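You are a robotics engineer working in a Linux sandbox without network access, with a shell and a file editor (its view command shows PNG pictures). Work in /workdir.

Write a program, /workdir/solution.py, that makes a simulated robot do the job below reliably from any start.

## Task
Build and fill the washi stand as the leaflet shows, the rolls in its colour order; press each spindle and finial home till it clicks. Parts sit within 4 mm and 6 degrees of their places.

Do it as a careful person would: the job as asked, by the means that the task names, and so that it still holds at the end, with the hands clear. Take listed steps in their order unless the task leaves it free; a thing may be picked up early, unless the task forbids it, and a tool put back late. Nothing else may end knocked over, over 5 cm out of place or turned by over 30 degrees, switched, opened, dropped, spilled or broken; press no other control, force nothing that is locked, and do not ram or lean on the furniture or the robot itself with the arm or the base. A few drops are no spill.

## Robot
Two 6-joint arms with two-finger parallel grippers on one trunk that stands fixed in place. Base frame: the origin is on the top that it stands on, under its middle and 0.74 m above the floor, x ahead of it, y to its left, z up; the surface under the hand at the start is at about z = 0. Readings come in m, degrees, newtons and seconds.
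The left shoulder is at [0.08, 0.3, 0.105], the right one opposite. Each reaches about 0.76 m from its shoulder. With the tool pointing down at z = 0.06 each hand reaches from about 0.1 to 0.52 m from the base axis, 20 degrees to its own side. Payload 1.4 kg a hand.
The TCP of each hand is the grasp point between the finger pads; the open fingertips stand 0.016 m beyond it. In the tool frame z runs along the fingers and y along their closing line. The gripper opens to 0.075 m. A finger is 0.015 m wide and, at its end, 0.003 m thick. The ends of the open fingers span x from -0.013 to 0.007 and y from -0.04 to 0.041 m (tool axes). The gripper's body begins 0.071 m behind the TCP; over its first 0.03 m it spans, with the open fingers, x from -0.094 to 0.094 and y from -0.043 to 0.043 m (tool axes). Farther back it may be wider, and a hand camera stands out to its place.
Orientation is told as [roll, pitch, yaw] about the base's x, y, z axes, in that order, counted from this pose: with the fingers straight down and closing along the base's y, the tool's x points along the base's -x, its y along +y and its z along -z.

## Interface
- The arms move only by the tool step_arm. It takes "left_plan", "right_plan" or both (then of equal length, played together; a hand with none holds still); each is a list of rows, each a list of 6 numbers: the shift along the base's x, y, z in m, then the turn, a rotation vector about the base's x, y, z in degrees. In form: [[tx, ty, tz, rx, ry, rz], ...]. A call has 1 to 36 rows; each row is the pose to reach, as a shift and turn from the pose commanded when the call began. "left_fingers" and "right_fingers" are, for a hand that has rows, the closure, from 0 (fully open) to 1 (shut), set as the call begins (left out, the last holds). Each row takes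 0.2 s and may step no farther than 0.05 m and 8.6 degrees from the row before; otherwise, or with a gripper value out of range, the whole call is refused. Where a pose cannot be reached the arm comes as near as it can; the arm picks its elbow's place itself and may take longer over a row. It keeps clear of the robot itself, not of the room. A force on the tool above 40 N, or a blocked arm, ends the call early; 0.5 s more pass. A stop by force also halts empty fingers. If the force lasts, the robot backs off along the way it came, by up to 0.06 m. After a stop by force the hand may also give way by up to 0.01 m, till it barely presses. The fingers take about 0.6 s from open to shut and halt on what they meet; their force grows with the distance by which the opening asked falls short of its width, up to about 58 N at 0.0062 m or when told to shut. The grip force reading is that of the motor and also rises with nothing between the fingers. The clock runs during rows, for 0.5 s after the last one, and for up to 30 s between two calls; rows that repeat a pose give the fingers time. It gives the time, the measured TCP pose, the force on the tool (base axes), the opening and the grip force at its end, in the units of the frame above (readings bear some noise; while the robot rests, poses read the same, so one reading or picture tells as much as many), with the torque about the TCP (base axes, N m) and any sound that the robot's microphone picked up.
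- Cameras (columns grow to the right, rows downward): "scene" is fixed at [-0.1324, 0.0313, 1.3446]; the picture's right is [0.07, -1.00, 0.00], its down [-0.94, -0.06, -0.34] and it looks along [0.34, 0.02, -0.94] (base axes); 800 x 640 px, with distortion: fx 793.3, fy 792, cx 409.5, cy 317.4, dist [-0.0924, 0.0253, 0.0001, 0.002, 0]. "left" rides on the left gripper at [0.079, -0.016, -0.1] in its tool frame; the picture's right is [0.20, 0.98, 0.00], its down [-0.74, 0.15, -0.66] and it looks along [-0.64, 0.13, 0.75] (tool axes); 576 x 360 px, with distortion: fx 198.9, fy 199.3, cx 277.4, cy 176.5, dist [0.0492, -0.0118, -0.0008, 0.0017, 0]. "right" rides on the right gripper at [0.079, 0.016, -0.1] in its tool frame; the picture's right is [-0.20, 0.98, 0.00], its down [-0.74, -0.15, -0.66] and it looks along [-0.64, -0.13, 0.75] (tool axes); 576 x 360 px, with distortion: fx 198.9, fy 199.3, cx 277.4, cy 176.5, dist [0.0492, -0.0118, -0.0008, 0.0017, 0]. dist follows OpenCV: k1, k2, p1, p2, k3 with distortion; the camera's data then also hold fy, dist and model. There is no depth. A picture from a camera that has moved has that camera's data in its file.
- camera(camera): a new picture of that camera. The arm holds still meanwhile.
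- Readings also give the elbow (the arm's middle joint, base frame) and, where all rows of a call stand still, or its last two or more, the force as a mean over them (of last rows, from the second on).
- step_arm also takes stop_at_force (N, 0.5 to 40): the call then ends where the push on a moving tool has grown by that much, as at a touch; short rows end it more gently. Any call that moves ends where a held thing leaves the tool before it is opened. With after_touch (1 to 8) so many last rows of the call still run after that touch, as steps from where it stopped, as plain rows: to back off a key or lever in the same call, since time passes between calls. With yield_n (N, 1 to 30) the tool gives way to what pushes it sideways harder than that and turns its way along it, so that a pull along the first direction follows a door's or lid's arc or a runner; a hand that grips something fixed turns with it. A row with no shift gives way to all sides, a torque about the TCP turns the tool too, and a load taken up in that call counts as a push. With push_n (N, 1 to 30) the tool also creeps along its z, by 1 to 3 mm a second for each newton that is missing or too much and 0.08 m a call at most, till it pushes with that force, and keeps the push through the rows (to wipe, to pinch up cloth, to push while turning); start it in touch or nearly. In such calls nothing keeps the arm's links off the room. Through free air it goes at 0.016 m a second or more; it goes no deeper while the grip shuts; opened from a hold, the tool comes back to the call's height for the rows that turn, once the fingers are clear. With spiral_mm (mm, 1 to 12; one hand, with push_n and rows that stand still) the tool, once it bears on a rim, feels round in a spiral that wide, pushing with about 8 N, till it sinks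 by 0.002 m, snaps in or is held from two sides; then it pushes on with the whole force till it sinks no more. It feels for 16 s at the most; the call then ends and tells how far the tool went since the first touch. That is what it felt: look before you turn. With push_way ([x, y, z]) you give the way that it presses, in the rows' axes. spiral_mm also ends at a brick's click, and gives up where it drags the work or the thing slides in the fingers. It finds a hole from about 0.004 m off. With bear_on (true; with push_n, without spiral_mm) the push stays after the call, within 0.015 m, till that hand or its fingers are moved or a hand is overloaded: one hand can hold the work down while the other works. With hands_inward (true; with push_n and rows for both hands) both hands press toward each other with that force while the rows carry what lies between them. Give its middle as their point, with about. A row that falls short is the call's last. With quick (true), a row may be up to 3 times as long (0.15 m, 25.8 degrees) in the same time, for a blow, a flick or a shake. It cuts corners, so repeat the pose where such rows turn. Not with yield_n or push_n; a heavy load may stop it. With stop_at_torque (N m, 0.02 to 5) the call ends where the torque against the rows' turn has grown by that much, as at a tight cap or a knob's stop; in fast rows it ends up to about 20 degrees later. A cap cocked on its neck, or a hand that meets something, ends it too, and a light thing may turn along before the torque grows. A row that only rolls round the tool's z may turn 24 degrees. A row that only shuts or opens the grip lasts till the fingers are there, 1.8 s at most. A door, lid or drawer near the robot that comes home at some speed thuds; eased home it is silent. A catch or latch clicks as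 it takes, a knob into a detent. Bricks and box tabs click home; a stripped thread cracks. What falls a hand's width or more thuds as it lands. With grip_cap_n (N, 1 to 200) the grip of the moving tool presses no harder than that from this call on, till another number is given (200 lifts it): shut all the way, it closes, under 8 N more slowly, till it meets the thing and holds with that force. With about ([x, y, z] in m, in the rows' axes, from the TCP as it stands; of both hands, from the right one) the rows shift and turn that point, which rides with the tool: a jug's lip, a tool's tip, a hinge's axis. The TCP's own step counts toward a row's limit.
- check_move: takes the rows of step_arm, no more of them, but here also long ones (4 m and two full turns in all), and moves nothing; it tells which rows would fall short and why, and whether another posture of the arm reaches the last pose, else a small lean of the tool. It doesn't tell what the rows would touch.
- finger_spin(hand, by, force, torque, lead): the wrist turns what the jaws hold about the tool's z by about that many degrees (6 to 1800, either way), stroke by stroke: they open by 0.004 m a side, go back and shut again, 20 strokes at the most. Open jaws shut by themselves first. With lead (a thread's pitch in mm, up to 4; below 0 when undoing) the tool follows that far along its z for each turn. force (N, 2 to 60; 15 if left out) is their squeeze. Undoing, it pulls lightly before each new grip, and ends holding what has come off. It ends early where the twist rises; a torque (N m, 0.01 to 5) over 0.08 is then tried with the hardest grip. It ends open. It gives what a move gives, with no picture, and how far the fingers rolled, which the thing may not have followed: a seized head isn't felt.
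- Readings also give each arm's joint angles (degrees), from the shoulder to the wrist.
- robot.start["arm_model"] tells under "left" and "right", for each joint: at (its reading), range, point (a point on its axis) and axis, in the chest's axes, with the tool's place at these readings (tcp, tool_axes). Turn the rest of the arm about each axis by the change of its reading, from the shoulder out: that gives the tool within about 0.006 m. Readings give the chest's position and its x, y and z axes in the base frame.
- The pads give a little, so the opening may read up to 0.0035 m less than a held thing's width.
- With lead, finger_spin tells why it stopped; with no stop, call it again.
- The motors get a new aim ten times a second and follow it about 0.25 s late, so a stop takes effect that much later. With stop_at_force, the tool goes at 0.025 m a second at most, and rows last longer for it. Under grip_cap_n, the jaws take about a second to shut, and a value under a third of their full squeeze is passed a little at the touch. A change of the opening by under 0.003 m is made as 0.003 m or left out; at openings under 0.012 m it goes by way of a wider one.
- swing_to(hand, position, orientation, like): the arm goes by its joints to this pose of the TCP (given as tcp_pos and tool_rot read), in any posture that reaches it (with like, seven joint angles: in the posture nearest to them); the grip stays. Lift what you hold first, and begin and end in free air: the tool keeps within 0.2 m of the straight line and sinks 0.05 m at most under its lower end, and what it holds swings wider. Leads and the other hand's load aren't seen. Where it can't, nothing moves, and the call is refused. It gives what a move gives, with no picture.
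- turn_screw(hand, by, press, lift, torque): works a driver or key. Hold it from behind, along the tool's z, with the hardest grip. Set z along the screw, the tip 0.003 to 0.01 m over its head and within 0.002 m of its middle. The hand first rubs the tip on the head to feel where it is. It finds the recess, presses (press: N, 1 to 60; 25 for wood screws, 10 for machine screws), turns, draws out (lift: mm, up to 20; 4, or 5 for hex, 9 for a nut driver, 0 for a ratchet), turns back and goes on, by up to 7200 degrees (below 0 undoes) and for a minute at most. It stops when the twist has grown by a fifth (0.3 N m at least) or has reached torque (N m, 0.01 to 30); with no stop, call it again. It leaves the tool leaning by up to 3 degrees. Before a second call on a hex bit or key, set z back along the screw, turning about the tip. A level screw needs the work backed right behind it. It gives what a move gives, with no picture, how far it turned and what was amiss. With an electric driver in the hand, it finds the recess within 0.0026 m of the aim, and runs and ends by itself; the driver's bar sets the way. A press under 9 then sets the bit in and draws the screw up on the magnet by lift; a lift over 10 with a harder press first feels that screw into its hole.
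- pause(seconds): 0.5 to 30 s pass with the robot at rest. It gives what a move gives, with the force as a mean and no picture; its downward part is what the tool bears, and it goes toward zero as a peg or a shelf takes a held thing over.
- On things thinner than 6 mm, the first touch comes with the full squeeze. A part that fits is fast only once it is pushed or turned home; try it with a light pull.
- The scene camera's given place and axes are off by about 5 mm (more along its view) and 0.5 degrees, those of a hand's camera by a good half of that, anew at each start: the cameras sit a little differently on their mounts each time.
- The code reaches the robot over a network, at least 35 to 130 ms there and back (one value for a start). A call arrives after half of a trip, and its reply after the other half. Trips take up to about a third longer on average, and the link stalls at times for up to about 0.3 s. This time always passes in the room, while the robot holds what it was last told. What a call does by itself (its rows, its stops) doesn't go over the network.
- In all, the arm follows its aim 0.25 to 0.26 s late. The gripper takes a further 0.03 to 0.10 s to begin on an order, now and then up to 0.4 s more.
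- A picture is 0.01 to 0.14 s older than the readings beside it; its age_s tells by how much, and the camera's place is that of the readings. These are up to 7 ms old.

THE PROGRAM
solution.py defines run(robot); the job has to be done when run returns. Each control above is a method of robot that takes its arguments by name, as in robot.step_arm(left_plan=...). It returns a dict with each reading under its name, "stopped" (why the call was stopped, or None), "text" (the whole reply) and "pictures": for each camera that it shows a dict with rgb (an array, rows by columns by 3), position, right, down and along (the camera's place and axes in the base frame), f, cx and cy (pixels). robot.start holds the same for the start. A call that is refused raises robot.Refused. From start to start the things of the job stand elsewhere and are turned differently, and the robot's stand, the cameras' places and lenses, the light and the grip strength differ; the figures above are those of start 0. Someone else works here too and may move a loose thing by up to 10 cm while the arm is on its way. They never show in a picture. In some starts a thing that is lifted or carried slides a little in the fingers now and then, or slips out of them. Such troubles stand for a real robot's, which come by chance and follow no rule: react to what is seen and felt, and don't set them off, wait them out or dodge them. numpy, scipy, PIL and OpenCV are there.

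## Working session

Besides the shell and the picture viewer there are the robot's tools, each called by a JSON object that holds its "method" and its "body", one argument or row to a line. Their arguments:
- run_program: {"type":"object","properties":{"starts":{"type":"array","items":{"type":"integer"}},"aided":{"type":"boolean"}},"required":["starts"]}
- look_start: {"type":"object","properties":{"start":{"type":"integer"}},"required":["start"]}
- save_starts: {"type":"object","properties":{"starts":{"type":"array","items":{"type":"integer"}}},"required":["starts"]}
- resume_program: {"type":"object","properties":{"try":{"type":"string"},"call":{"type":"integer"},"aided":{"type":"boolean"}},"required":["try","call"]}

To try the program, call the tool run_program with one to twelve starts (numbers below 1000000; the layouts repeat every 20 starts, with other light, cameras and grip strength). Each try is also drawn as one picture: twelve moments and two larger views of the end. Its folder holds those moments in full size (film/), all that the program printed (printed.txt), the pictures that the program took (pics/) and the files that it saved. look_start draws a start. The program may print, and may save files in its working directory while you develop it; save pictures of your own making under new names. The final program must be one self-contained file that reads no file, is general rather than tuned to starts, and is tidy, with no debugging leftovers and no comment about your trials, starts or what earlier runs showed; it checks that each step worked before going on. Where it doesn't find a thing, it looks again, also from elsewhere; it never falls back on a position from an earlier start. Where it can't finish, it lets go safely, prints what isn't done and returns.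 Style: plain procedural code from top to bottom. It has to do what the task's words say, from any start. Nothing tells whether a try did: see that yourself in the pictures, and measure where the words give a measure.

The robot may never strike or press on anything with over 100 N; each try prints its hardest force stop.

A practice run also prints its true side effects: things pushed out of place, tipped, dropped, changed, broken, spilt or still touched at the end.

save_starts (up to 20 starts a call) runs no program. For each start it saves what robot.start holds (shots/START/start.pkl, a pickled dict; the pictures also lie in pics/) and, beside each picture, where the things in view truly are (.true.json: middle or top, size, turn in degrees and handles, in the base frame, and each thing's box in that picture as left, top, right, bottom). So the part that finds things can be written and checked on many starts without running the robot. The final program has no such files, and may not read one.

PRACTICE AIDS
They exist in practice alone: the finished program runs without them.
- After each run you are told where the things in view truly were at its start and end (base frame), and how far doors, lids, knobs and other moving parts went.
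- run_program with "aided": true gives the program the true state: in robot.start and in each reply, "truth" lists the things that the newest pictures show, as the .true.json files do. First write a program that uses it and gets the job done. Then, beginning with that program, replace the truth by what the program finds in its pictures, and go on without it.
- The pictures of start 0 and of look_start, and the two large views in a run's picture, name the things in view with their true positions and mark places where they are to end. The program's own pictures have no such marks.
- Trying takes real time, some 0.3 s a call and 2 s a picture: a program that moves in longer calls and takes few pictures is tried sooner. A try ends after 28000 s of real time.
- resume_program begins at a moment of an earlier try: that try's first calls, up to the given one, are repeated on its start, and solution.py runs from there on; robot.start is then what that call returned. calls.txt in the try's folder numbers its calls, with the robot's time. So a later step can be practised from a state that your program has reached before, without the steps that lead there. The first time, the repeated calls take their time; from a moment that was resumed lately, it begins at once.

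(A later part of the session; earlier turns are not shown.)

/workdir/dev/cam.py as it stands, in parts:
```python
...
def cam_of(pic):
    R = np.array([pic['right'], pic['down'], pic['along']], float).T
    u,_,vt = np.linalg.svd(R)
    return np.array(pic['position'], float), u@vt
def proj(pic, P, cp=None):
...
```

View /workdir/v/a.png

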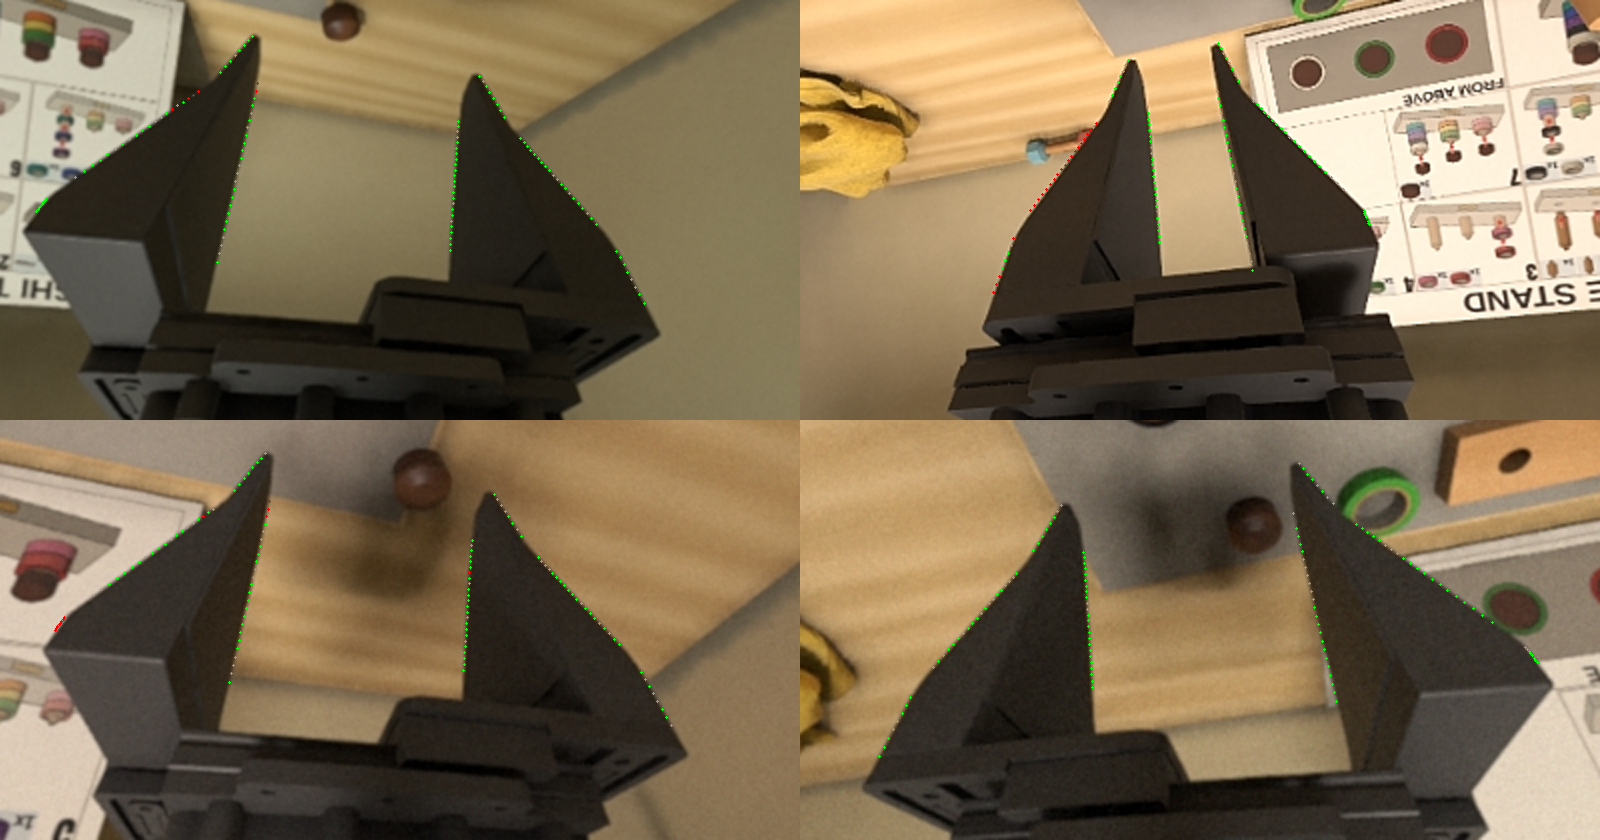

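```bash
mkdir -p /workdir/src; cd /workdir; cat > src/10_geometry.py <<'EOF'
"""Build and fill the washi tape stand.

The scene camera finds the board and the loose parts.  Each hand camera is fitted to the
edges of the board and the stand, which also teaches the program how far the arm's readings
are off.  Every part is then looked at, picked, measured in the fingers, steered over its
seat by eye, put on and checked.  Units are metres, radians where not said otherwise;
poses are 4 x 4 matrices.
"""
import cv2
import numpy as np
from scipy.spatial import ConvexHull
from scipy.spatial.transform import Rotation

# ---------------------------------------------------------------- the job and its things

SPINDLES = ['short', 'medium', 'tall']          # from the robot's left to its right
ROLLS = {'short': ['pink', 'red'],              # the leaflet's colour order, bottom first
         'medium': ['orange', 'yellow', 'green'],
         'tall': ['teal', 'blue', 'purple', 'black', 'white']}
FINIALS = {'short': 'finial 1', 'medium': 'finial 2', 'tall': 'finial 3'}

MAT_TOP, RACK_TOP, BASE_TOP = 0.007, 0.023, 0.029
BOARD_HALF, RACK_HALF, BASE_HALF = (0.16, 0.34), (0.0225, 0.105), (0.042, 0.12)
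MAT_RIM, RACK_AHEAD, BASE_AHEAD, LEAFLET_AHEAD = 0.0047, 0.105, -0.075, 0.172
HOLE_AT = {'short': 0.078, 'medium': 0.0, 'tall': -0.078}
TENON_R = {'short': 0.005, 'medium': 0.0065, 'tall': 0.008}
BODY = {'short': 0.036, 'medium': 0.051, 'tall': 0.081}
TENON, STUD, STUD_R, SPINDLE_R = 0.015, 0.008, 0.005, 0.0127
ROLL_R, ROLL_BORE, ROLL_H = 0.0214, 0.0145, 0.015
FINIAL_R, FINIAL_H = 0.017, 0.023

# Each part is turned about its z axis.  Sections: (from z, to z, radius there, radius there).
SECTIONS = {'roll': [(-ROLL_H / 2, ROLL_H / 2, ROLL_R, ROLL_R)],
            'finial': [(0, 0.016, FINIAL_R, FINIAL_R), (0.016, FINIAL_H, FINIAL_R, 0.008)]}
for size in SPINDLES:
    SECTIONS[size] = [(-TENON, 0, TENON_R[size], TENON_R[size]),
                      (0, BODY[size], SPINDLE_R, SPINDLE_R),
                      (BODY[size], BODY[size] + STUD, STUD_R, STUD_R)]

# ---------------------------------------------------------------- the robot

SIDE = {'left': 1, 'right': -1}
UPPER_ARM, FOREARM, WRIST, HAND, CRANK, ELBOW_BEND = 0.264, 0.2522, 0.0741, 0.1662, 0.044, 0.2403
JOINT_LOW = np.radians([-148, -88, 2, -88, -88, -118])
JOINT_HIGH = np.radians([148, 118, 175, 88, 88, 118])
FULL_OPENING = 0.075
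TOOL_DOWN = np.diag([-1.0, 1.0, -1.0])
# A finger's outline as its camera sees it, in the tool frame with y counted from the pad.
FINGER_FRONT = np.array([(6.2, 1.8, 19), (6.2, 7.5, -11.3), (6.2, 24, -50.5)]) / 1000
FINGER_BACK = np.array([(-5, -0.5, 16), (-52, 2.2, -36.5)]) / 1000

UP = np.array([0.0, 0.0, 1.0])


class Failed(Exception):
    """A step did not work; the text says why."""


# ---------------------------------------------------------------- poses

def unit(v):
    return v / (np.linalg.norm(v, axis=-1, keepdims=True) + 1e-12)


def turn(vector):
    vector = np.array(vector, float)
    return Rotation.from_rotvec(vector.reshape(-1, 3)).as_matrix().reshape(vector.shape + (3,))


def turn_of(matrix):
    return Rotation.from_matrix(matrix[..., :3, :3]).as_rotvec()


def spin(axis, angle):
    return turn(np.multiply.outer(angle, np.eye(3)[axis]))


def frame(position, axes=np.eye(3)):
    position, axes = np.asarray(position, float), np.asarray(axes, float)
    pose = np.zeros(np.broadcast_shapes(position.shape[:-1], axes.shape[:-2]) + (4, 4))
    pose[..., :3, :3], pose[..., :3, 3], pose[..., 3, 3] = axes, position, 1
    return pose


def frame_along(position, axis):
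    x = unit(np.cross(axis, [0, 1, 0] if abs(axis[1]) < 0.8 else [1, 0, 0]))
    return frame(position, np.column_stack([x, np.cross(unit(axis), x), unit(axis)]))


def inverse(pose):
    return np.linalg.inv(pose)


def place(pose, points):
    """Points given in a frame (or in a stack of frames), in the world."""
    points = np.asarray(points, float)
    if pose.ndim == 2:
        return points @ pose[:3, :3].T + pose[:3, 3]
    return points @ np.swapaxes(pose[..., :3, :3], -1, -2) + pose[..., None, :3, 3]


def raised(pose, height):
    return frame(np.multiply.outer(height, UP)) @ pose


def nudge(step, pivot):
    """The motion that turns by step[:3] about the pivot and then shifts by step[3:]."""
    axes = turn(step[:3])
    return frame(pivot - axes @ pivot + step[3:], axes)


def difference(pose, other):
    """The step that nudges the other pose, about its own origin, onto this one."""
    return np.r_[turn_of(pose[:3, :3] @ other[:3, :3].T), pose[:3, 3] - other[:3, 3]]


def tool_axes(heading, tilt):
    """Fingers down, camera behind them; then tilted so that they point along the heading."""
    return spin(2, heading) @ spin(1, -np.asarray(tilt, float)) @ TOOL_DOWN


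# ---------------------------------------------------------------- arm kinematics

def arm_chain(hand, joints):
    """The tool's pose, and the shoulder, elbow and the two wrist points."""
    swing, shoulder, elbow, pitch, yaw, roll = np.moveaxis(joints, -1, 0)
    plane = spin(2, swing)
    points = [np.array([0.06, 0.3 * SIDE[hand], 0.105]) + 0.02 * plane[..., 0]]
    for length, slope in [(UPPER_ARM, shoulder), (FOREARM, shoulder + elbow - ELBOW_BEND),
                          (WRIST, shoulder + elbow + pitch)]:
        link = plane @ spin(1, slope)
        points.append(points[-1] + length * link[..., 2])
    axes = link @ spin(0, -yaw) @ spin(2, roll)
    tool = frame(points[-1] + HAND * axes[..., 2] + CRANK * axes[..., 0], axes)
    return tool, np.stack(points, -2)


def arm_joints(hand, tool):
    """Joint angles for a tool pose; the elbow comes out straight where it is too far."""
    x, z = tool[..., :3, 0], tool[..., :3, 2]
    wrist = tool[..., :3, 3] - HAND * z - CRANK * x - [0.06, 0.3 * SIDE[hand], 0.105]
    swing = np.arctan2(wrist[..., 1], wrist[..., 0])
    plane = spin(2, swing)
    yaw = np.arcsin(np.clip((z * plane[..., 1]).sum(-1), -1, 1))
    slope = np.arctan2((z * plane[..., 0]).sum(-1), z[..., 2]) % (2 * np.pi)
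    out = np.hypot(wrist[..., 0], wrist[..., 1]) - 0.02 - WRIST * np.sin(slope)
    up = wrist[..., 2] - WRIST * np.cos(slope)
    bend = np.arccos(np.clip((out**2 + up**2 - UPPER_ARM**2 - FOREARM**2)
                             / (2 * UPPER_ARM * FOREARM), -1, 1))
    shoulder = np.arctan2(out, up) - np.arctan2(FOREARM * np.sin(bend),
                                                UPPER_ARM + FOREARM * np.cos(bend))
    unrolled = (plane @ spin(1, slope))[..., 0]
    roll = np.arctan2((x * np.cross(z, unrolled)).sum(-1), (x * unrolled).sum(-1))
    elbow = bend + ELBOW_BEND
    return np.stack([swing, shoulder, elbow, slope - shoulder - elbow, yaw, roll], -1)


def joint_room(joints):
    """Degrees left to the nearest joint limit or to a nearly straight elbow."""
    room = np.minimum(joints - JOINT_LOW, JOINT_HIGH - joints).min(-1)
    return np.degrees(np.minimum(room, joints[..., 2] - ELBOW_BEND - 0.3))


# ---------------------------------------------------------------- solids
# A solid is ('hull', planes) or ('tube', pose, from z, to z, radius, bore radius).

def hull(points):
    return ('hull', np.unique(ConvexHull(points).equations.round(9), axis=0))


def box(pose, low, high):
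    return hull(place(pose, [(x, y, z) for x in (low[0], high[0]) for y in (low[1], high[1])
                             for z in (low[2], high[2])]))


def slab(pose, half, top):
    return box(pose, (-half[0], -half[1], -0.05), (half[0], half[1], top))


def rod(start, end, radius):
    return ('tube', frame_along(start, end - start), 0, np.linalg.norm(end - start), radius, 0)


def kind_of(name):
    return name if name in SPINDLES else 'finial' if name in FINIALS.values() else 'roll'


def part_solids(name, pose):
    bore = ROLL_BORE if kind_of(name) == 'roll' else 0
    solids = []
    for z0, z1, r0, r1 in SECTIONS[kind_of(name)]:
        steps = 1 if r0 == r1 else 3
        for k in range(1, steps + 1):
            solids.append(('tube', pose, z0, z0 + (z1 - z0) * k / steps,
                           r0 + (r1 - r0) * k / steps, bore))
    return solids


def distance_to(points, solids):
    """For each point, how far it lies outside the nearest solid (never too much)."""
    nearest = np.full(points.shape[:-1], 1.0)
    for solid in solids:
        if solid[0] == 'hull':
            gap = (points @ solid[1][:, :3].T + solid[1][:, 3]).max(-1)
        else:
            _, pose, z0, z1, radius, _ = solid
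            local = (points - pose[:3, 3]) @ pose[:3, :3]
            across = np.hypot(local[..., 0], local[..., 1]) - radius
            along = np.maximum(z0 - local[..., 2], local[..., 2] - z1)
            gap = np.where((across > 0) & (along > 0), np.hypot(across, along),
                           np.maximum(across, along))
        nearest = np.minimum(nearest, gap)
    return nearest


def stretch_within(start, way, radius):
    """From where to where rays run within a radius of the z axis."""
    a = (way[:, :2]**2).sum(1) + 1e-12
    middle = -(start[:, :2] * way[:, :2]).sum(1) / a
    half = np.sqrt(np.maximum(middle**2 - ((start[:, :2]**2).sum(1) - radius**2) / a, 0))
    return middle - half, middle + half


def hidden(points, eye, solids, grow):
    """Which points the solids, grown by so much, hide from the eye."""
    covered = np.zeros(len(points), bool)
    for solid in solids:
        if solid[0] == 'hull':
            outside = points @ solid[1][:, :3].T + solid[1][:, 3] - grow
            rate = (eye - points) @ solid[1][:, :3].T + 1e-12
            enter = np.where(rate < 0, -outside / rate, 0).max(1, initial=0)
            leave = np.where(rate > 0, -outside / rate, 1).min(1, initial=1)
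            covered |= enter < leave
            continue
        _, pose, z0, z1, radius, bore = solid
        start, way = (points - pose[:3, 3]) @ pose[:3, :3], (eye - points) @ pose[:3, :3]
        ends = (np.array([[z0 - grow], [z1 + grow]]) - start[:, 2]) / (way[:, 2] + 1e-12)
        first, last = stretch_within(start, way, radius + grow)
        enter = np.maximum(np.maximum(ends.min(0), first), 0)
        leave = np.minimum(np.minimum(ends.max(0), last), 1)
        first, last = stretch_within(start, way, max(bore - grow, 0) if bore else 0)
        covered |= (enter < leave) & ((enter < first) | (leave > last))
    return covered


def gripper_pieces(opening):
    """Corners of the convex pieces of fingers and palm, in the tool frame."""
    tip = [(6.5, 0, 19), (6.5, 2.5, 19), (-5, 0, 16), (-5, 2.5, 16)]
    middle = [(6.5, 0, -11), (6.5, 7.5, -11), (-28, 0, -11), (-28, 4, -11)]
    knee = [(6.5, 0, -51), (6.5, 25, -51), (-64, 0, -51), (-64, 12, -51)]
    root = [(6.5, 0, -70), (6.5, 25, -70), (-94, 0, -66), (-94, 20, -66)]
    pieces = [(np.array(a + b) / 1000 + [0, opening / 2, 0]) * [1, side, 1] for side in (1, -1)
              for a, b in [(tip, middle), (middle, knee), (knee, root)]]
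    palm = [(x, y, z) for x in (-94, 6.5) for y in (-47, 47) for z in (-59, -105)]
    return pieces + [np.array(palm) / 1000]


def gripper_solids(tool, opening):
    return [hull(place(tool, piece)) for piece in gripper_pieces(opening)]


EOF
cat > src/20_edges.py <<'EOF'
# ---------------------------------------------------------------- outlines
# An outline is an array of rows: a point on an edge and the step to the next such point.

def line(start, end):
    start, end = np.asarray(start, float), np.asarray(end, float)
    count = max(int(np.linalg.norm(end - start) / 0.0015), 2)
    points = start + np.outer((np.arange(count) + 0.5) / count, end - start)
    return np.stack([points, np.tile((end - start) / count, (count, 1))], 1)


def circle(centre, radius):
    count = max(int(radius * 5000), 16)
    angle = np.arange(count) * 2 * np.pi / count
    out = radius * np.column_stack([np.cos(angle), np.sin(angle), 0 * angle])
    return np.stack([out + centre, np.cross(UP, out) * 2 * np.pi / count], 1)


def rectangle(half, height):
    corners = [(x * half[0], y * half[1], height) for x, y in [(1, 1), (-1, 1), (-1, -1), (1, -1)]]
    return np.vstack([line(corners[k - 1], corners[k]) for k in range(4)])


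def carried(pose, outline):
    return np.stack([place(pose, outline[:, 0]), outline[:, 1] @ pose[:3, :3].T], 1)


def part_outline(name, pose, eye):
    """The rims of a part, and its flanks as they stand out when seen from the eye."""
    eye = place(inverse(pose), eye)
    toward = unit(eye * [1, 1, 0])
    edges, rims = [], set()
    for z0, z1, r0, r1 in SECTIONS[kind_of(name)]:
        rims |= {(z0, r0), (z1, r1)}
        graze = (r0 + (r1 - r0) * (eye[2] - z0) / (z1 - z0)) / (np.hypot(*eye[:2]) + 1e-9)
        for side in (1, -1) if abs(graze) < 1 else ():
            out = graze * toward + side * np.sqrt(1 - graze**2) * np.cross(UP, toward)
            edges.append(line(r0 * out + z0 * UP, r1 * out + z1 * UP))
    if kind_of(name) == 'roll':
        rims.add((np.sign(eye[2]) * ROLL_H / 2, ROLL_BORE))
    return carried(pose, np.vstack(edges + [circle(z * UP, r) for z, r in sorted(rims)]))


def board_outline(board):
    mat = rectangle(np.subtract(BOARD_HALF, MAT_RIM), MAT_TOP)
    rack = carried(frame([RACK_AHEAD, 0, 0]), rectangle(RACK_HALF, RACK_TOP))
    return carried(board, np.vstack([mat, rack]))


def base_outline(base):
    holes = [circle([0, HOLE_AT[size], BASE_TOP], TENON_R[size] + 0.0002) for size in SPINDLES]
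    return carried(base, np.vstack([rectangle(BASE_HALF, BASE_TOP)] + holes))


# ---------------------------------------------------------------- pictures

def make_view(picture):
    """A picture with its camera's pose, smoothed colours and the direction of its edges."""
    left, _, right = np.linalg.svd(np.column_stack(
        [picture['right'], picture['down'], picture['along']]))
    image = cv2.GaussianBlur(picture['rgb'].astype(np.float32), (0, 0), 0.6)
    du, dv = cv2.Sobel(image, -1, 1, 0) / 8, cv2.Sobel(image, -1, 0, 1) / 8
    uu, uv, vv = (du * du).sum(-1), (du * dv).sum(-1), (dv * dv).sum(-1)
    strength = np.sqrt(uu + vv) / (np.linalg.norm(image, axis=-1) + 60)
    weight = np.minimum(strength / 0.05, 1) / (uu + vv + 1e-6)
    return {'camera': frame(picture['position'], left @ right), 'image': image,
            'grain': np.dstack([(uu - vv) * weight, 2 * uv * weight]), 'blockers': [],
            'focal': np.array([picture['f'], picture.get('fy', picture['f'])]),
            'centre': np.array([picture['cx'], picture['cy']]),
            'lens': np.array(picture.get('dist', np.zeros(5)), float)}


def project(view, points):
    local = (points - view['camera'][:3, 3]) @ view['camera'][:3, :3]
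    x, y = np.moveaxis(local[..., :2] / np.maximum(local[..., 2:], 1e-3), -1, 0)
    k1, k2, p1, p2, k3 = view['lens']
    r2 = np.minimum(x * x + y * y, 3.2)
    gain = 1 + k1 * r2 + k2 * r2**2 + k3 * r2**3
    bent = np.stack([x * gain + 2 * p1 * x * y + p2 * (r2 + 2 * x * x),
                     y * gain + 2 * p2 * x * y + p1 * (r2 + 2 * y * y)], -1)
    return bent * view['focal'] + view['centre']


def point_at(view, pixel, height):
    """Where the ray through a pixel meets a level plane."""
    flat = (np.asarray(pixel, float) - view['centre']) / view['focal']
    straight = cv2.undistortPoints(flat.reshape(1, 1, 2), np.eye(3), view['lens']).ravel()
    ray, eye = view['camera'][:3, :3] @ np.r_[straight, 1], view['camera'][:3, 3]
    return eye + ray * (height - eye[2]) / min(ray[2], -1e-3)


def in_picture(view, points):
    pixels, (height, width) = project(view, points), view['image'].shape[:2]
    ahead = (points - view['camera'][:3, 3]) @ view['camera'][:3, 2] > 0.02
    return ahead & (pixels > 3).all(-1) & (pixels < (width - 4, height - 4)).all(-1)


def sample(image, pixels):
    """The image's values at a table of pixel positions."""
    pixels = pixels.astype(np.float32)
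    return cv2.remap(image, pixels[..., 0], pixels[..., 1], cv2.INTER_LINEAR,
                     borderMode=cv2.BORDER_REPLICATE)


def visible_edges(view, outline, solids, gap=0.0015):
    """The stretches of an outline that can be seen, thinned to a point every few pixels."""
    outline = outline[in_picture(view, outline[:, 0])]
    pixels = project(view, outline[:, 0])
    length = np.linalg.norm(project(view, outline[:, 0] + outline[:, 1]) - pixels, axis=1)
    outline = outline[np.diff(np.floor(np.cumsum(np.minimum(length / 2.5, 1))), prepend=0) > 0]
    eye = view['camera'][:3, 3]
    return outline[~hidden(outline[:, 0], eye, solids, -0.0002)
                   & ~hidden(outline[:, 0], eye, view['blockers'], gap)]


def linearise(view, edges, pivot):
    """Pixels and normals of edge points, and how the pixels follow a nudge about the pivot."""
    points = edges[:, 0]
    pixels = project(view, points)
    along = unit(project(view, points + 0.1 * edges[:, 1]) - pixels)
    motions = [np.cross(axis, points - pivot) for axis in np.eye(3)] + list(np.eye(3))
    slopes = [(project(view, points + 1e-5 * motion) - pixels) / 1e-5 for motion in motions]
    return pixels, along[:, ::-1] * [-1, 1], np.stack(slopes, -1)


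def edge_offsets(view, pixels, normals, reach):
    """How far along each normal the picture has an edge, and how plain that edge is."""
    steps = np.arange(-reach - 1, reach + 1.01, 0.5)
    across = pixels[:, None] + steps[:, None] * normals[:, None]
    along = normals[:, None, ::-1] * [1, -1]
    colours = sum(sample(view['image'], across + k * along) for k in (-1, 0, 1)) / 3
    change = np.linalg.norm(colours[:, 2:] - colours[:, :-2], axis=-1)
    change /= np.linalg.norm(colours, axis=-1).mean(1, keepdims=True) + 60
    inner = change[:, 1:-1]
    peaks = (inner >= change[:, :-2]) & (inner >= change[:, 2:])
    merit = peaks * np.minimum(inner, 0.12) * np.exp(-(steps[2:-2] / (0.85 * reach))**2)
    best, rows = merit.argmax(1), np.arange(len(pixels))
    before, top, after = (change[rows, best + k] for k in range(3))
    between = 0.25 * np.clip((before - after) / np.minimum(before - 2 * top + after, -1e-9), -1, 1)
    return steps[best + 2] + between, np.clip((top * peaks.any(1) - 0.015) / 0.04, 0, 1)


def rough_fit(view, edges, pivot, spread):
    """Search the nudges within the spread for the one that lays most edges on the picture's."""
    pixels, normals, slopes = linearise(view, edges[::len(edges) // 400 + 1], pivot)
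    wanted = np.column_stack([normals[:, 0]**2 - normals[:, 1]**2, 2 * normals.prod(1)])
    slopes = slopes @ np.linalg.cholesky(spread)
    span = np.sqrt((slopes**2).sum((1, 2)).mean())
    chance = np.random.default_rng(0)
    tries = np.vstack([np.zeros(6), 1.2 * chance.normal(size=(int(min(100 * span**1.5, 8000)), 6))])
    for stage in range(6):
        blur = np.clip(span * 0.25 * 0.7**stage, 0.7, 2.5)
        grain = cv2.GaussianBlur(view['grain'], (0, 0), blur)
        moved = pixels + (tries @ slopes.reshape(-1, 6).T).reshape(len(tries), -1, 2)
        merit = (sample(grain, moved) * wanted).sum(-1).mean(1) - 0.002 * (tries**2).sum(1)
        best = tries[np.argsort(-merit)[:20]]
        scatter = 0.4 * 0.65**stage * chance.normal(size=(600, 6))
        tries = np.vstack([best, np.repeat(best, 30, 0) + scatter])
    return np.linalg.cholesky(spread) @ best[0]


def fit(view, edges_after, pivot, spread):
    """Nudge a model, within a spread (a covariance), till its edges lie on the picture's.

    edges_after(motion) gives the model's visible edges after a motion.  The result has that
    motion, its step, what the picture tells about the step (an information matrix), the
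    number of edge points and the share of them that the picture bears out.
    """
    step, edges = np.zeros(6), edges_after(np.eye(4))
    result = {'motion': np.eye(4), 'step': step, 'told': np.zeros((6, 6)), 'count': 0, 'share': 0}
    if len(edges) < 12:
        return result
    step = rough_fit(view, edges, pivot, spread)
    for reach in (2.5, 1.5):
        start = nudge(step, pivot)
        edges = edges_after(start)
        if len(edges) < 12:
            return result
        edges = carried(inverse(start), edges)
        for _ in range(4):
            moved = carried(nudge(step, pivot), edges)
            pixels, normals, slopes = linearise(view, moved, pivot + step[3:])
            offsets, plain = edge_offsets(view, pixels, normals, reach)
            weights = plain / (1 + (offsets / (0.45 * reach))**2)**2
            rows = np.einsum('nik,ni->nk', slopes, normals)
            told = rows.T @ (weights[:, None] * rows)
            step = np.linalg.solve(told + np.linalg.inv(spread),
                                   told @ step + rows.T @ (weights * offsets))
    return {'motion': nudge(step, pivot), 'step': step, 'told': told, 'count': len(edges),
            'share': np.mean((plain > 0.3) & (np.abs(offsets) < 0.8))}


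def spread_of(degrees, millimetres, axes=np.eye(3)):
    """A covariance of turns and shifts about and along the given axes."""
    spread = np.zeros((6, 6))
    spread[:3, :3] = axes @ np.diag(np.radians(np.broadcast_to(degrees, 3))**2) @ axes.T
    spread[3:, 3:] = axes @ np.diag((np.broadcast_to(millimetres, 3) / 1000)**2) @ axes.T
    return spread


def middle_of(name, pose):
    sections = SECTIONS[kind_of(name)]
    return place(pose, UP * (sections[0][0] + sections[-1][1]) / 2)


def fit_part(view, name, pose, spread, solids, gap=0.0015, pivot=None):
    """Fit one part among other solids; the result also has its pose."""
    def edges_after(motion):
        outline = part_outline(name, motion @ pose, view['camera'][:3, 3])
        return visible_edges(view, outline, part_solids(name, motion @ pose) + solids, gap)
    result = fit(view, edges_after, middle_of(name, pose) if pivot is None else pivot, spread)
    return dict(result, pose=result['motion'] @ pose)


EOF
cat > src/30_arms.py <<'EOF'
# ---------------------------------------------------------------- what is known

world = {'board': None, 'base': None, 'parts': {}, 'fitted': []}
arms = {}

# An arm's errors: joint zeros, tool turn and shift, foot shift and sag, which stay, and the
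# play of the joints and the tool, which changes with every move.
LASTING = np.r_[np.radians([1, 1.5, 1.5, 2.5, 2.5, 2.5, 0.4, 0.4, 0.4]), [0.008] * 6, 0.02, 0.02]
PASSING = np.r_[np.radians([0.13, 0.08, 0.08, 0.12, 0.15, 0.2]), [0.0005] * 3]


def take_readings(reply):
    for hand in SIDE:
        if hand + '_tcp_pos' not in reply:
            continue
        axes = Rotation.from_euler('xyz', reply[hand + '_tool_rot'], degrees=True).as_matrix()
        read = frame(reply[hand + '_tcp_pos'], axes @ TOOL_DOWN)
        joints = arm_joints(hand, read)
        arm = arms.setdefault(hand, {
            'joints': joints, 'errors': np.zeros(len(LASTING) + len(PASSING)),
            'doubt': np.diag(np.r_[LASTING, PASSING]**2), 'mount': None, 'holds': None})
        kept = np.ones(len(arm['errors']))
        kept[len(LASTING):] = np.exp(-np.abs(joints - arm['joints']).max() / 0.1 - 0.05)
        fresh = (1 - kept**2) * np.r_[LASTING, PASSING]**2
        arm.update(read=read, joints=joints, opening=reply[hand + '_width'],
                   errors=arm['errors'] * kept,
                   doubt=arm['doubt'] * np.outer(kept, kept) + np.diag(fresh))
    return reply


def true_tool(hand, joints=None, errors=None):
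    """Where the tool truly is when the joints read like this (left out: now)."""
    joints = arms[hand]['joints'] if joints is None else joints
    errors = arms[hand]['errors'] if errors is None else errors
    zeros, twist, shift, foot, sag, play, slack = np.split(errors, [6, 9, 12, 15, 17, 23])
    points = arm_chain(hand, joints)[1]
    levers = np.linalg.norm(points[-1, :2] - points[:2, :2], axis=1) - 0.25
    tool = arm_chain(hand, joints + zeros + play + np.r_[0, sag * levers, 0, 0, 0])[0]
    return frame(foot + slack) @ tool @ frame(shift, turn(twist))


def joints_for(hand, tool):
    """The joint readings at which the tool truly has this pose."""
    read = tool @ inverse(true_tool(hand)) @ arms[hand]['read']
    for _ in range(3):
        read = tool @ inverse(true_tool(hand, arm_joints(hand, read))) @ read
    return arm_joints(hand, read)


def seat_of(size):
    """The pose of a spindle that is home in the base."""
    return world['base'] @ frame([0, HOLE_AT[size], BASE_TOP])


def held_parts():
    return [arm['holds'][0] for arm in arms.values() if arm['holds']]


def table_solids(but=()):
    """The board with its rack, the base and the parts that are not in a hand."""
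    solids = [slab(world['board'], BOARD_HALF, MAT_TOP), slab(world['base'], BASE_HALF, BASE_TOP),
              slab(world['board'] @ frame([RACK_AHEAD, 0, 0]), RACK_HALF, RACK_TOP)]
    for name, pose in world['parts'].items():
        if name not in but and name not in held_parts():
            solids += part_solids(name, pose)
    return solids


def fit_mount(view, hand):
    """The camera's true pose on the tool, from the outline of the fingers in its picture."""
    given = inverse(arms[hand]['read']) @ view['camera']
    chains = [(chain + [0, arms[hand]['opening'] / 2, 0]) * [1, side, 1]
              for side in (1, -1) for chain in (FINGER_FRONT, FINGER_BACK)]
    outline = np.vstack([line(a, b)[2:-2] for chain in chains for a, b in zip(chain, chain[1:])])
    result = fit(dict(view, camera=given), lambda motion: carried(motion, outline),
                 given[:3, 3], spread_of(0.3, 3))
    return inverse(result['motion']) @ given, result['share']


def settle_view(view, hand):
    """Fit a hand camera's picture to the board and the stand, and learn from the misfit."""
    arm = arms[hand]

    def aim():
        view['tool'] = true_tool(hand)
        view['camera'] = view['tool'] @ arm['mount']
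        view['blockers'] = gripper_solids(view['tool'], arm['opening'])
        if arm['holds']:
            view['blockers'] += part_solids(arm['holds'][0], view['tool'] @ arm['holds'][1])

    aim()
    tool, eye = view['tool'], view['camera'][:3, 3]
    slopes = np.column_stack([difference(true_tool(hand, errors=arm['errors'] + 1e-5 * row), tool)
                              for row in np.eye(len(arm['errors']))]) / 1e-5
    spread = slopes @ arm['doubt'] @ slopes.T
    outline = np.vstack([board_outline(world['board']), base_outline(world['base'])]
                        + [part_outline(size, world['parts'][size], eye) for size in SPINDLES
                           if size in world['fitted']])
    solids = table_solids()

    def edges_after(motion):
        back = inverse(motion)
        moved = dict(view, camera=back @ view['camera'], blockers=[])
        edges = carried(motion, visible_edges(moved, outline, solids))
        return edges[~hidden(edges[:, 0], eye, view['blockers'], 0.0015)]

    result = fit(view, edges_after, tool[:3, 3], spread)
    view['settled'] = result['share'] > 0.5 and result['count'] > 60
    view['result'] = result
    if view['settled']:
        step = difference(inverse(result['motion']) @ tool, tool)
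        gain = arm['doubt'] @ slopes.T @ np.linalg.inv(spread)
        left_over = np.linalg.inv(np.linalg.inv(spread) + result['told'] / 2)
        arm['errors'] = arm['errors'] + gain @ step
        arm['doubt'] = arm['doubt'] - gain @ (spread - left_over) @ gain.T
        aim()
    return view


EOF
cat > dev/t1.py <<'EOF'
import pickle,time,sys,glob
for f in sorted(glob.glob('/workdir/src/[123]*.py')): exec(open(f).read())
np.set_printoptions(precision=2,suppress=True,linewidth=160)
L=pickle.load(open('runs/004_start4/log.pkl','rb'))
O=pickle.load(open('runs/004_start4/poses.pkl','rb'))
world['board']=frame([0.37,-0.05,0]); world['base']=frame([0.295,-0.05,0])
k=0
for l in L:
    if l['cam']=='scene' or l['tag']=='grip': continue
    take_readings(l['r']); h=l['cam']; t=time.time(); v=make_view(l['pic'])
    if l['tag']!='view':
        m,sh=fit_mount(v,h); print(h,l['tag'],m[:3,3]*1000,np.degrees(turn_of(m[:3,:3]@(inverse(arms[h]['read'])@v['camera'])[:3,:3].T)),sh,time.time()-t)
        if l['tag']=='open': arms[h]['mount']=m
        continue
    settle_view(v,h); r=v['result']; o=O[k]; k+=1
    d=difference(v['camera'],frame(*o['cp']))
    print(h,r['count'],round(r['share'],2),'step',np.degrees(r['step'][:3]),r['step'][3:]*1000,'vs BA',np.degrees(d[:3]),d[3:]*1000,round(time.time()-t,2))
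EOF
python dev/t1.py
```

```text
left open [  80.84  -14.06 -101.45] [-0.17 -0.14 -0.09] 0.9698795180722891 0.08145546913146973
left g42 [  80.85  -14.26 -101.28] [-0.19 -0.1  -0.11] 1.0 0.05660676956176758
left g26 [ 79.75 -14.   -99.79] [-0.19 -0.08 -0.1 ] 0.9879518072289156 0.05031228065490723
left shut [  81.4   -14.02 -100.36] [-0.05  0.11 -0.04] 0.4819277108433735 0.05072760581970215
left 681 0.87 step [-0.97  1.58 -2.73] [-0.74 -0.03  0.56] vs BA [-0.02 -0.21 -0.  ] [-0.3  -0.06 -0.22] 0.26
left 599 0.68 step [-0.3  -0.35 -0.09] [1.11 0.87 0.9 ] vs BA [-0.06  0.03 -0.06] [0.28 0.65 0.7 ] 0.11
left 443 0.89 step [ 0.01  0.02 -0.14] [-0.46  0.57 -0.41] vs BA [-0.1  -0.17 -0.06] [-0.28  0.57 -0.21] 0.07
left 522 0.82 step [-0.21 -0.15  0.01] [ 1.04 -0.09  1.71] vs BA [-0.01 -0.1   0.  ] [-0.37  0.22  0.24] 0.07
left 620 0.85 step [ 0.11 -0.08  0.06] [ 1.17  2.06 -0.67] vs BA [ 0.    0.03 -0.03] [0.12 0.27 0.76] 0.08
left 546 0.91 step [-0.19  0.11 -0.1 ] [-0.71 -0.63  1.74] vs BA [-0.03 -0.1  -0.01] [-0.36  0.45  0.36] 0.07
left 646 0.89 step [-0.01  0.12  0.08] [ 0.9  -0.26  0.34] vs BA [ 0.02 -0.14  0.01] [-0.35 -0.16 -0.12] 0.08
left 664 0.84 step [-0.29  0.03  0.06] [-0.34 -0.52  1.58] vs BA [ 0.01 -0.11  0.05] [-0.31 -0.33  0.08] 0.08
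left 601 0.76 step [-0.3   0.07  0.01] [-0.44 -0.45  1.96] vs BA [-0.01 -0.16  0.04] [-0.42 -0.18 -0.04] 0.08
left 735 0.8 step [-0.17  0.03  0.05] [ 0.68 -0.05  0.1 ] vs BA [ 0.02 -0.12 -0.02] [-0.39 -0.12  0.02] 0.09
left 601 0.76 step [0.05 0.05 0.23] [ 0.92  1.24 -0.84] vs BA [-0.04 -0.05 -0.08] [0.02 0.61 0.61] 0.08
left 550 0.79 step [ 0.03 -0.01  0.27] [ 0.01  1.13 -1.17] vs BA [-0.1  -0.09 -0.05] [-0.16  0.66  0.09] 0.07
left 621 0.85 step [-0.12 -0.06  0.22] [ 0.18 -0.43  0.95] vs BA [ 0.   -0.12  0.03] [-0.04 -0.02 -0.13] 0.08
left 581 0.83 step [0.05 0.18 0.04] [ 0.41  0.74 -1.19] vs BA [-0.06  0.01 -0.08] [0.25 0.48 0.45] 0.08
left 573 0.88 step [-0.05 -0.08  0.07] [-0.9  -0.4  -0.03] vs BA [-0.   -0.07 -0.05] [-0.21  0.18  0.41] 0.08
left 579 0.78 step [ 0.06 -0.02  0.14] [ 0.81  0.65 -0.71] vs BA [-0.09 -0.16 -0.05] [-0.41  0.29 -0.23] 0.08
left 541 0.9 step [ 0.04  0.1  -0.24] [-0.46 -0.    0.53] vs BA [ 0.05 -0.1   0.07] [-0.41 -0.21  0.37] 0.07
left 557 0.84 step [ 0.16 -0.05  0.09] [ 0.93  1.08 -0.52] vs BA [-0.01 -0.12 -0.03] [-0.17  0.13  0.15] 0.07
left 586 0.87 step [-0.12  0.08 -0.03] [ 0.03  0.38 -0.67] vs BA [-0.08 -0.07 -0.05] [-0.18  0.39  0.37] 0.08
left 655 0.91 step [-0.02  0.01  0.28] [ 0.28 -0.04 -0.22] vs BA [-0.02 -0.16 -0.04] [-0.29  0.15 -0.09] 0.08
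left 661 0.87 step [-0.    0.06 -0.17] [-0.42 -0.66  1.  ] vs BA [ 0.05 -0.08  0.04] [-0.02 -0.42  0.03] 0.08
left 572 0.86 step [ 0.03 -0.02  0.05] [ 0.25  0.22 -0.19] vs BA [-0.02 -0.06 -0.01] [-0.22  0.27  0.42] 0.07
right open [  77.71   15.69 -100.1 ] [-0.05 -0.12  0.03] 0.9939759036144579 0.05226922035217285
right g42 [  78.     15.77 -100.24] [-0.12 -0.13  0.01] 1.0 0.05268120765686035
right g26 [ 77.47  15.51 -99.37] [-0.1  -0.13 -0.05] 0.9879518072289156 0.05052828788757324
right shut [  80.43   16.27 -101.71] [-0.1   0.11  0.03] 0.4819277108433735 0.04991650581359863
right 511 0.89 step [ 0.95 -1.48  2.51] [-0.88  6.09  3.29] vs BA [-0.02 -0.19 -0.05] [-0.55  0.17  0.01] 0.13
right 676 0.9 step [-0.11  0.03 -0.06] [-1.29 -0.24  0.42] vs BA [ 0.05 -0.2  -0.03] [-0.01 -0.35 -0.39] 0.1
right 663 0.93 step [-0.46  0.3   0.12] [-2.33 -3.89 -1.4 ] vs BA [ 0.03 -0.02 -0.04] [-0.1  -0.15  0.55] 0.1
right 538 0.87 step [-0.12 -0.09 -0.  ] [ 1.01  0.95 -0.64] vs BA [ 0.03 -0.09  0.01] [-0.12 -0.32  0.28] 0.08
right 575 0.88 step [0.07 0.16 0.22] [-1.08  0.77  0.31] vs BA [ 0.05 -0.19  0.  ] [-0.39 -0.22 -0.06] 0.08
right 530 0.87 step [-0.16  0.16 -0.14] [ 1.09 -0.9   0.1 ] vs BA [ 0.05 -0.17 -0.  ] [-0.13 -0.35 -0.48] 0.08
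right 604 0.85 step [-0.1  -0.26  0.09] [-0.41  0.38 -0.2 ] vs BA [0.09 0.01 0.04] [ 0.07 -0.69  0.53] 0.08
right 654 0.9 step [ 0.2  -0.09  0.12] [-0.12  0.74  0.97] vs BA [ 0.06 -0.18 -0.02] [-0.34 -0.14 -0.23] 0.08
right 504 0.94 step [ 0.09  0.25 -0.03] [-0.19 -0.27 -0.49] vs BA [ 0.09 -0.11  0.03] [-0.24 -0.86 -0.02] 0.07
right 620 0.88 step [-0.    0.    0.22] [-0.85  0.61  0.52] vs BA [ 0.06 -0.2   0.01] [-0.26 -0.37 -0.32] 0.08
right 536 0.89 step [ 0.04  0.11 -0.05] [-0.43  0.24 -0.23] vs BA [ 0.04 -0.15  0.  ] [-0.11 -0.5  -0.22] 0.07
right 506 0.9 step [-0.1  -0.2  -0.05] [ 1.34 -0.19 -0.42] vs BA [ 0.01 -0.13 -0.01] [-0.22  0.03  0.19] 0.07
right 538 0.87 step [0.08 0.13 0.01] [-0.27 -0.29  0.54] vs BA [ 0.06 -0.18  0.  ] [-0.12 -0.51 -0.27] 0.08
right 640 0.92 step [-0.04 -0.09 -0.1 ] [ 1.19 -1.1  -0.12] vs BA [ 0.03 -0.15  0.02] [-0.28 -0.4  -0.12] 0.08
right 582 0.89 step [-0.11  0.19  0.42] [-1.2  -0.62  0.4 ] vs BA [ 0.02 -0.1  -0.02] [-0.31 -0.09  0.35] 0.08
right 700 0.92 step [-0.05  0.05  0.14] [-0.33 -0.55  0.69] vs BA [ 0.02 -0.13  0.02] [-0.27 -0.18  0.03] 0.08
right 588 0.85 step [-0.14 -0.11 -0.13] [ 0.75 -0.41 -0.78] vs BA [ 0.   -0.18 -0.05] [-0.31 -0.04 -0.01] 0.08
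right 692 0.9 step [0.01 0.12 0.25] [-0.61  0.3   0.27] vs BA [ 0.03 -0.14  0.01] [-0.11 -0.16 -0.12] 0.08
right 538 0.85 step [-0.17 -0.21 -0.19] [ 0.55 -1.16 -0.37] vs BA [ 0.06 -0.04  0.06] [-0.   -0.69  0.44] 0.07
right 606 0.9 step [ 0.2  -0.01 -0.33] [0.92 0.33 0.17] vs BA [ 0.02 -0.15 -0.01] [-0.34 -0.11  0.1 ] 0.08
right 474 0.94 step [-0.16  0.41  0.03] [-0.31 -1.2  -0.63] vs BA [ 0.01 -0.01  0.06] [ 0.1  -0.45  0.93] 0.07
right 607 0.88 step [ 0.11 -0.04  0.09] [-0.31  0.75  0.17] vs BA [ 0.04 -0.18 -0.01] [-0.51 -0.3  -0.05] 0.08
```

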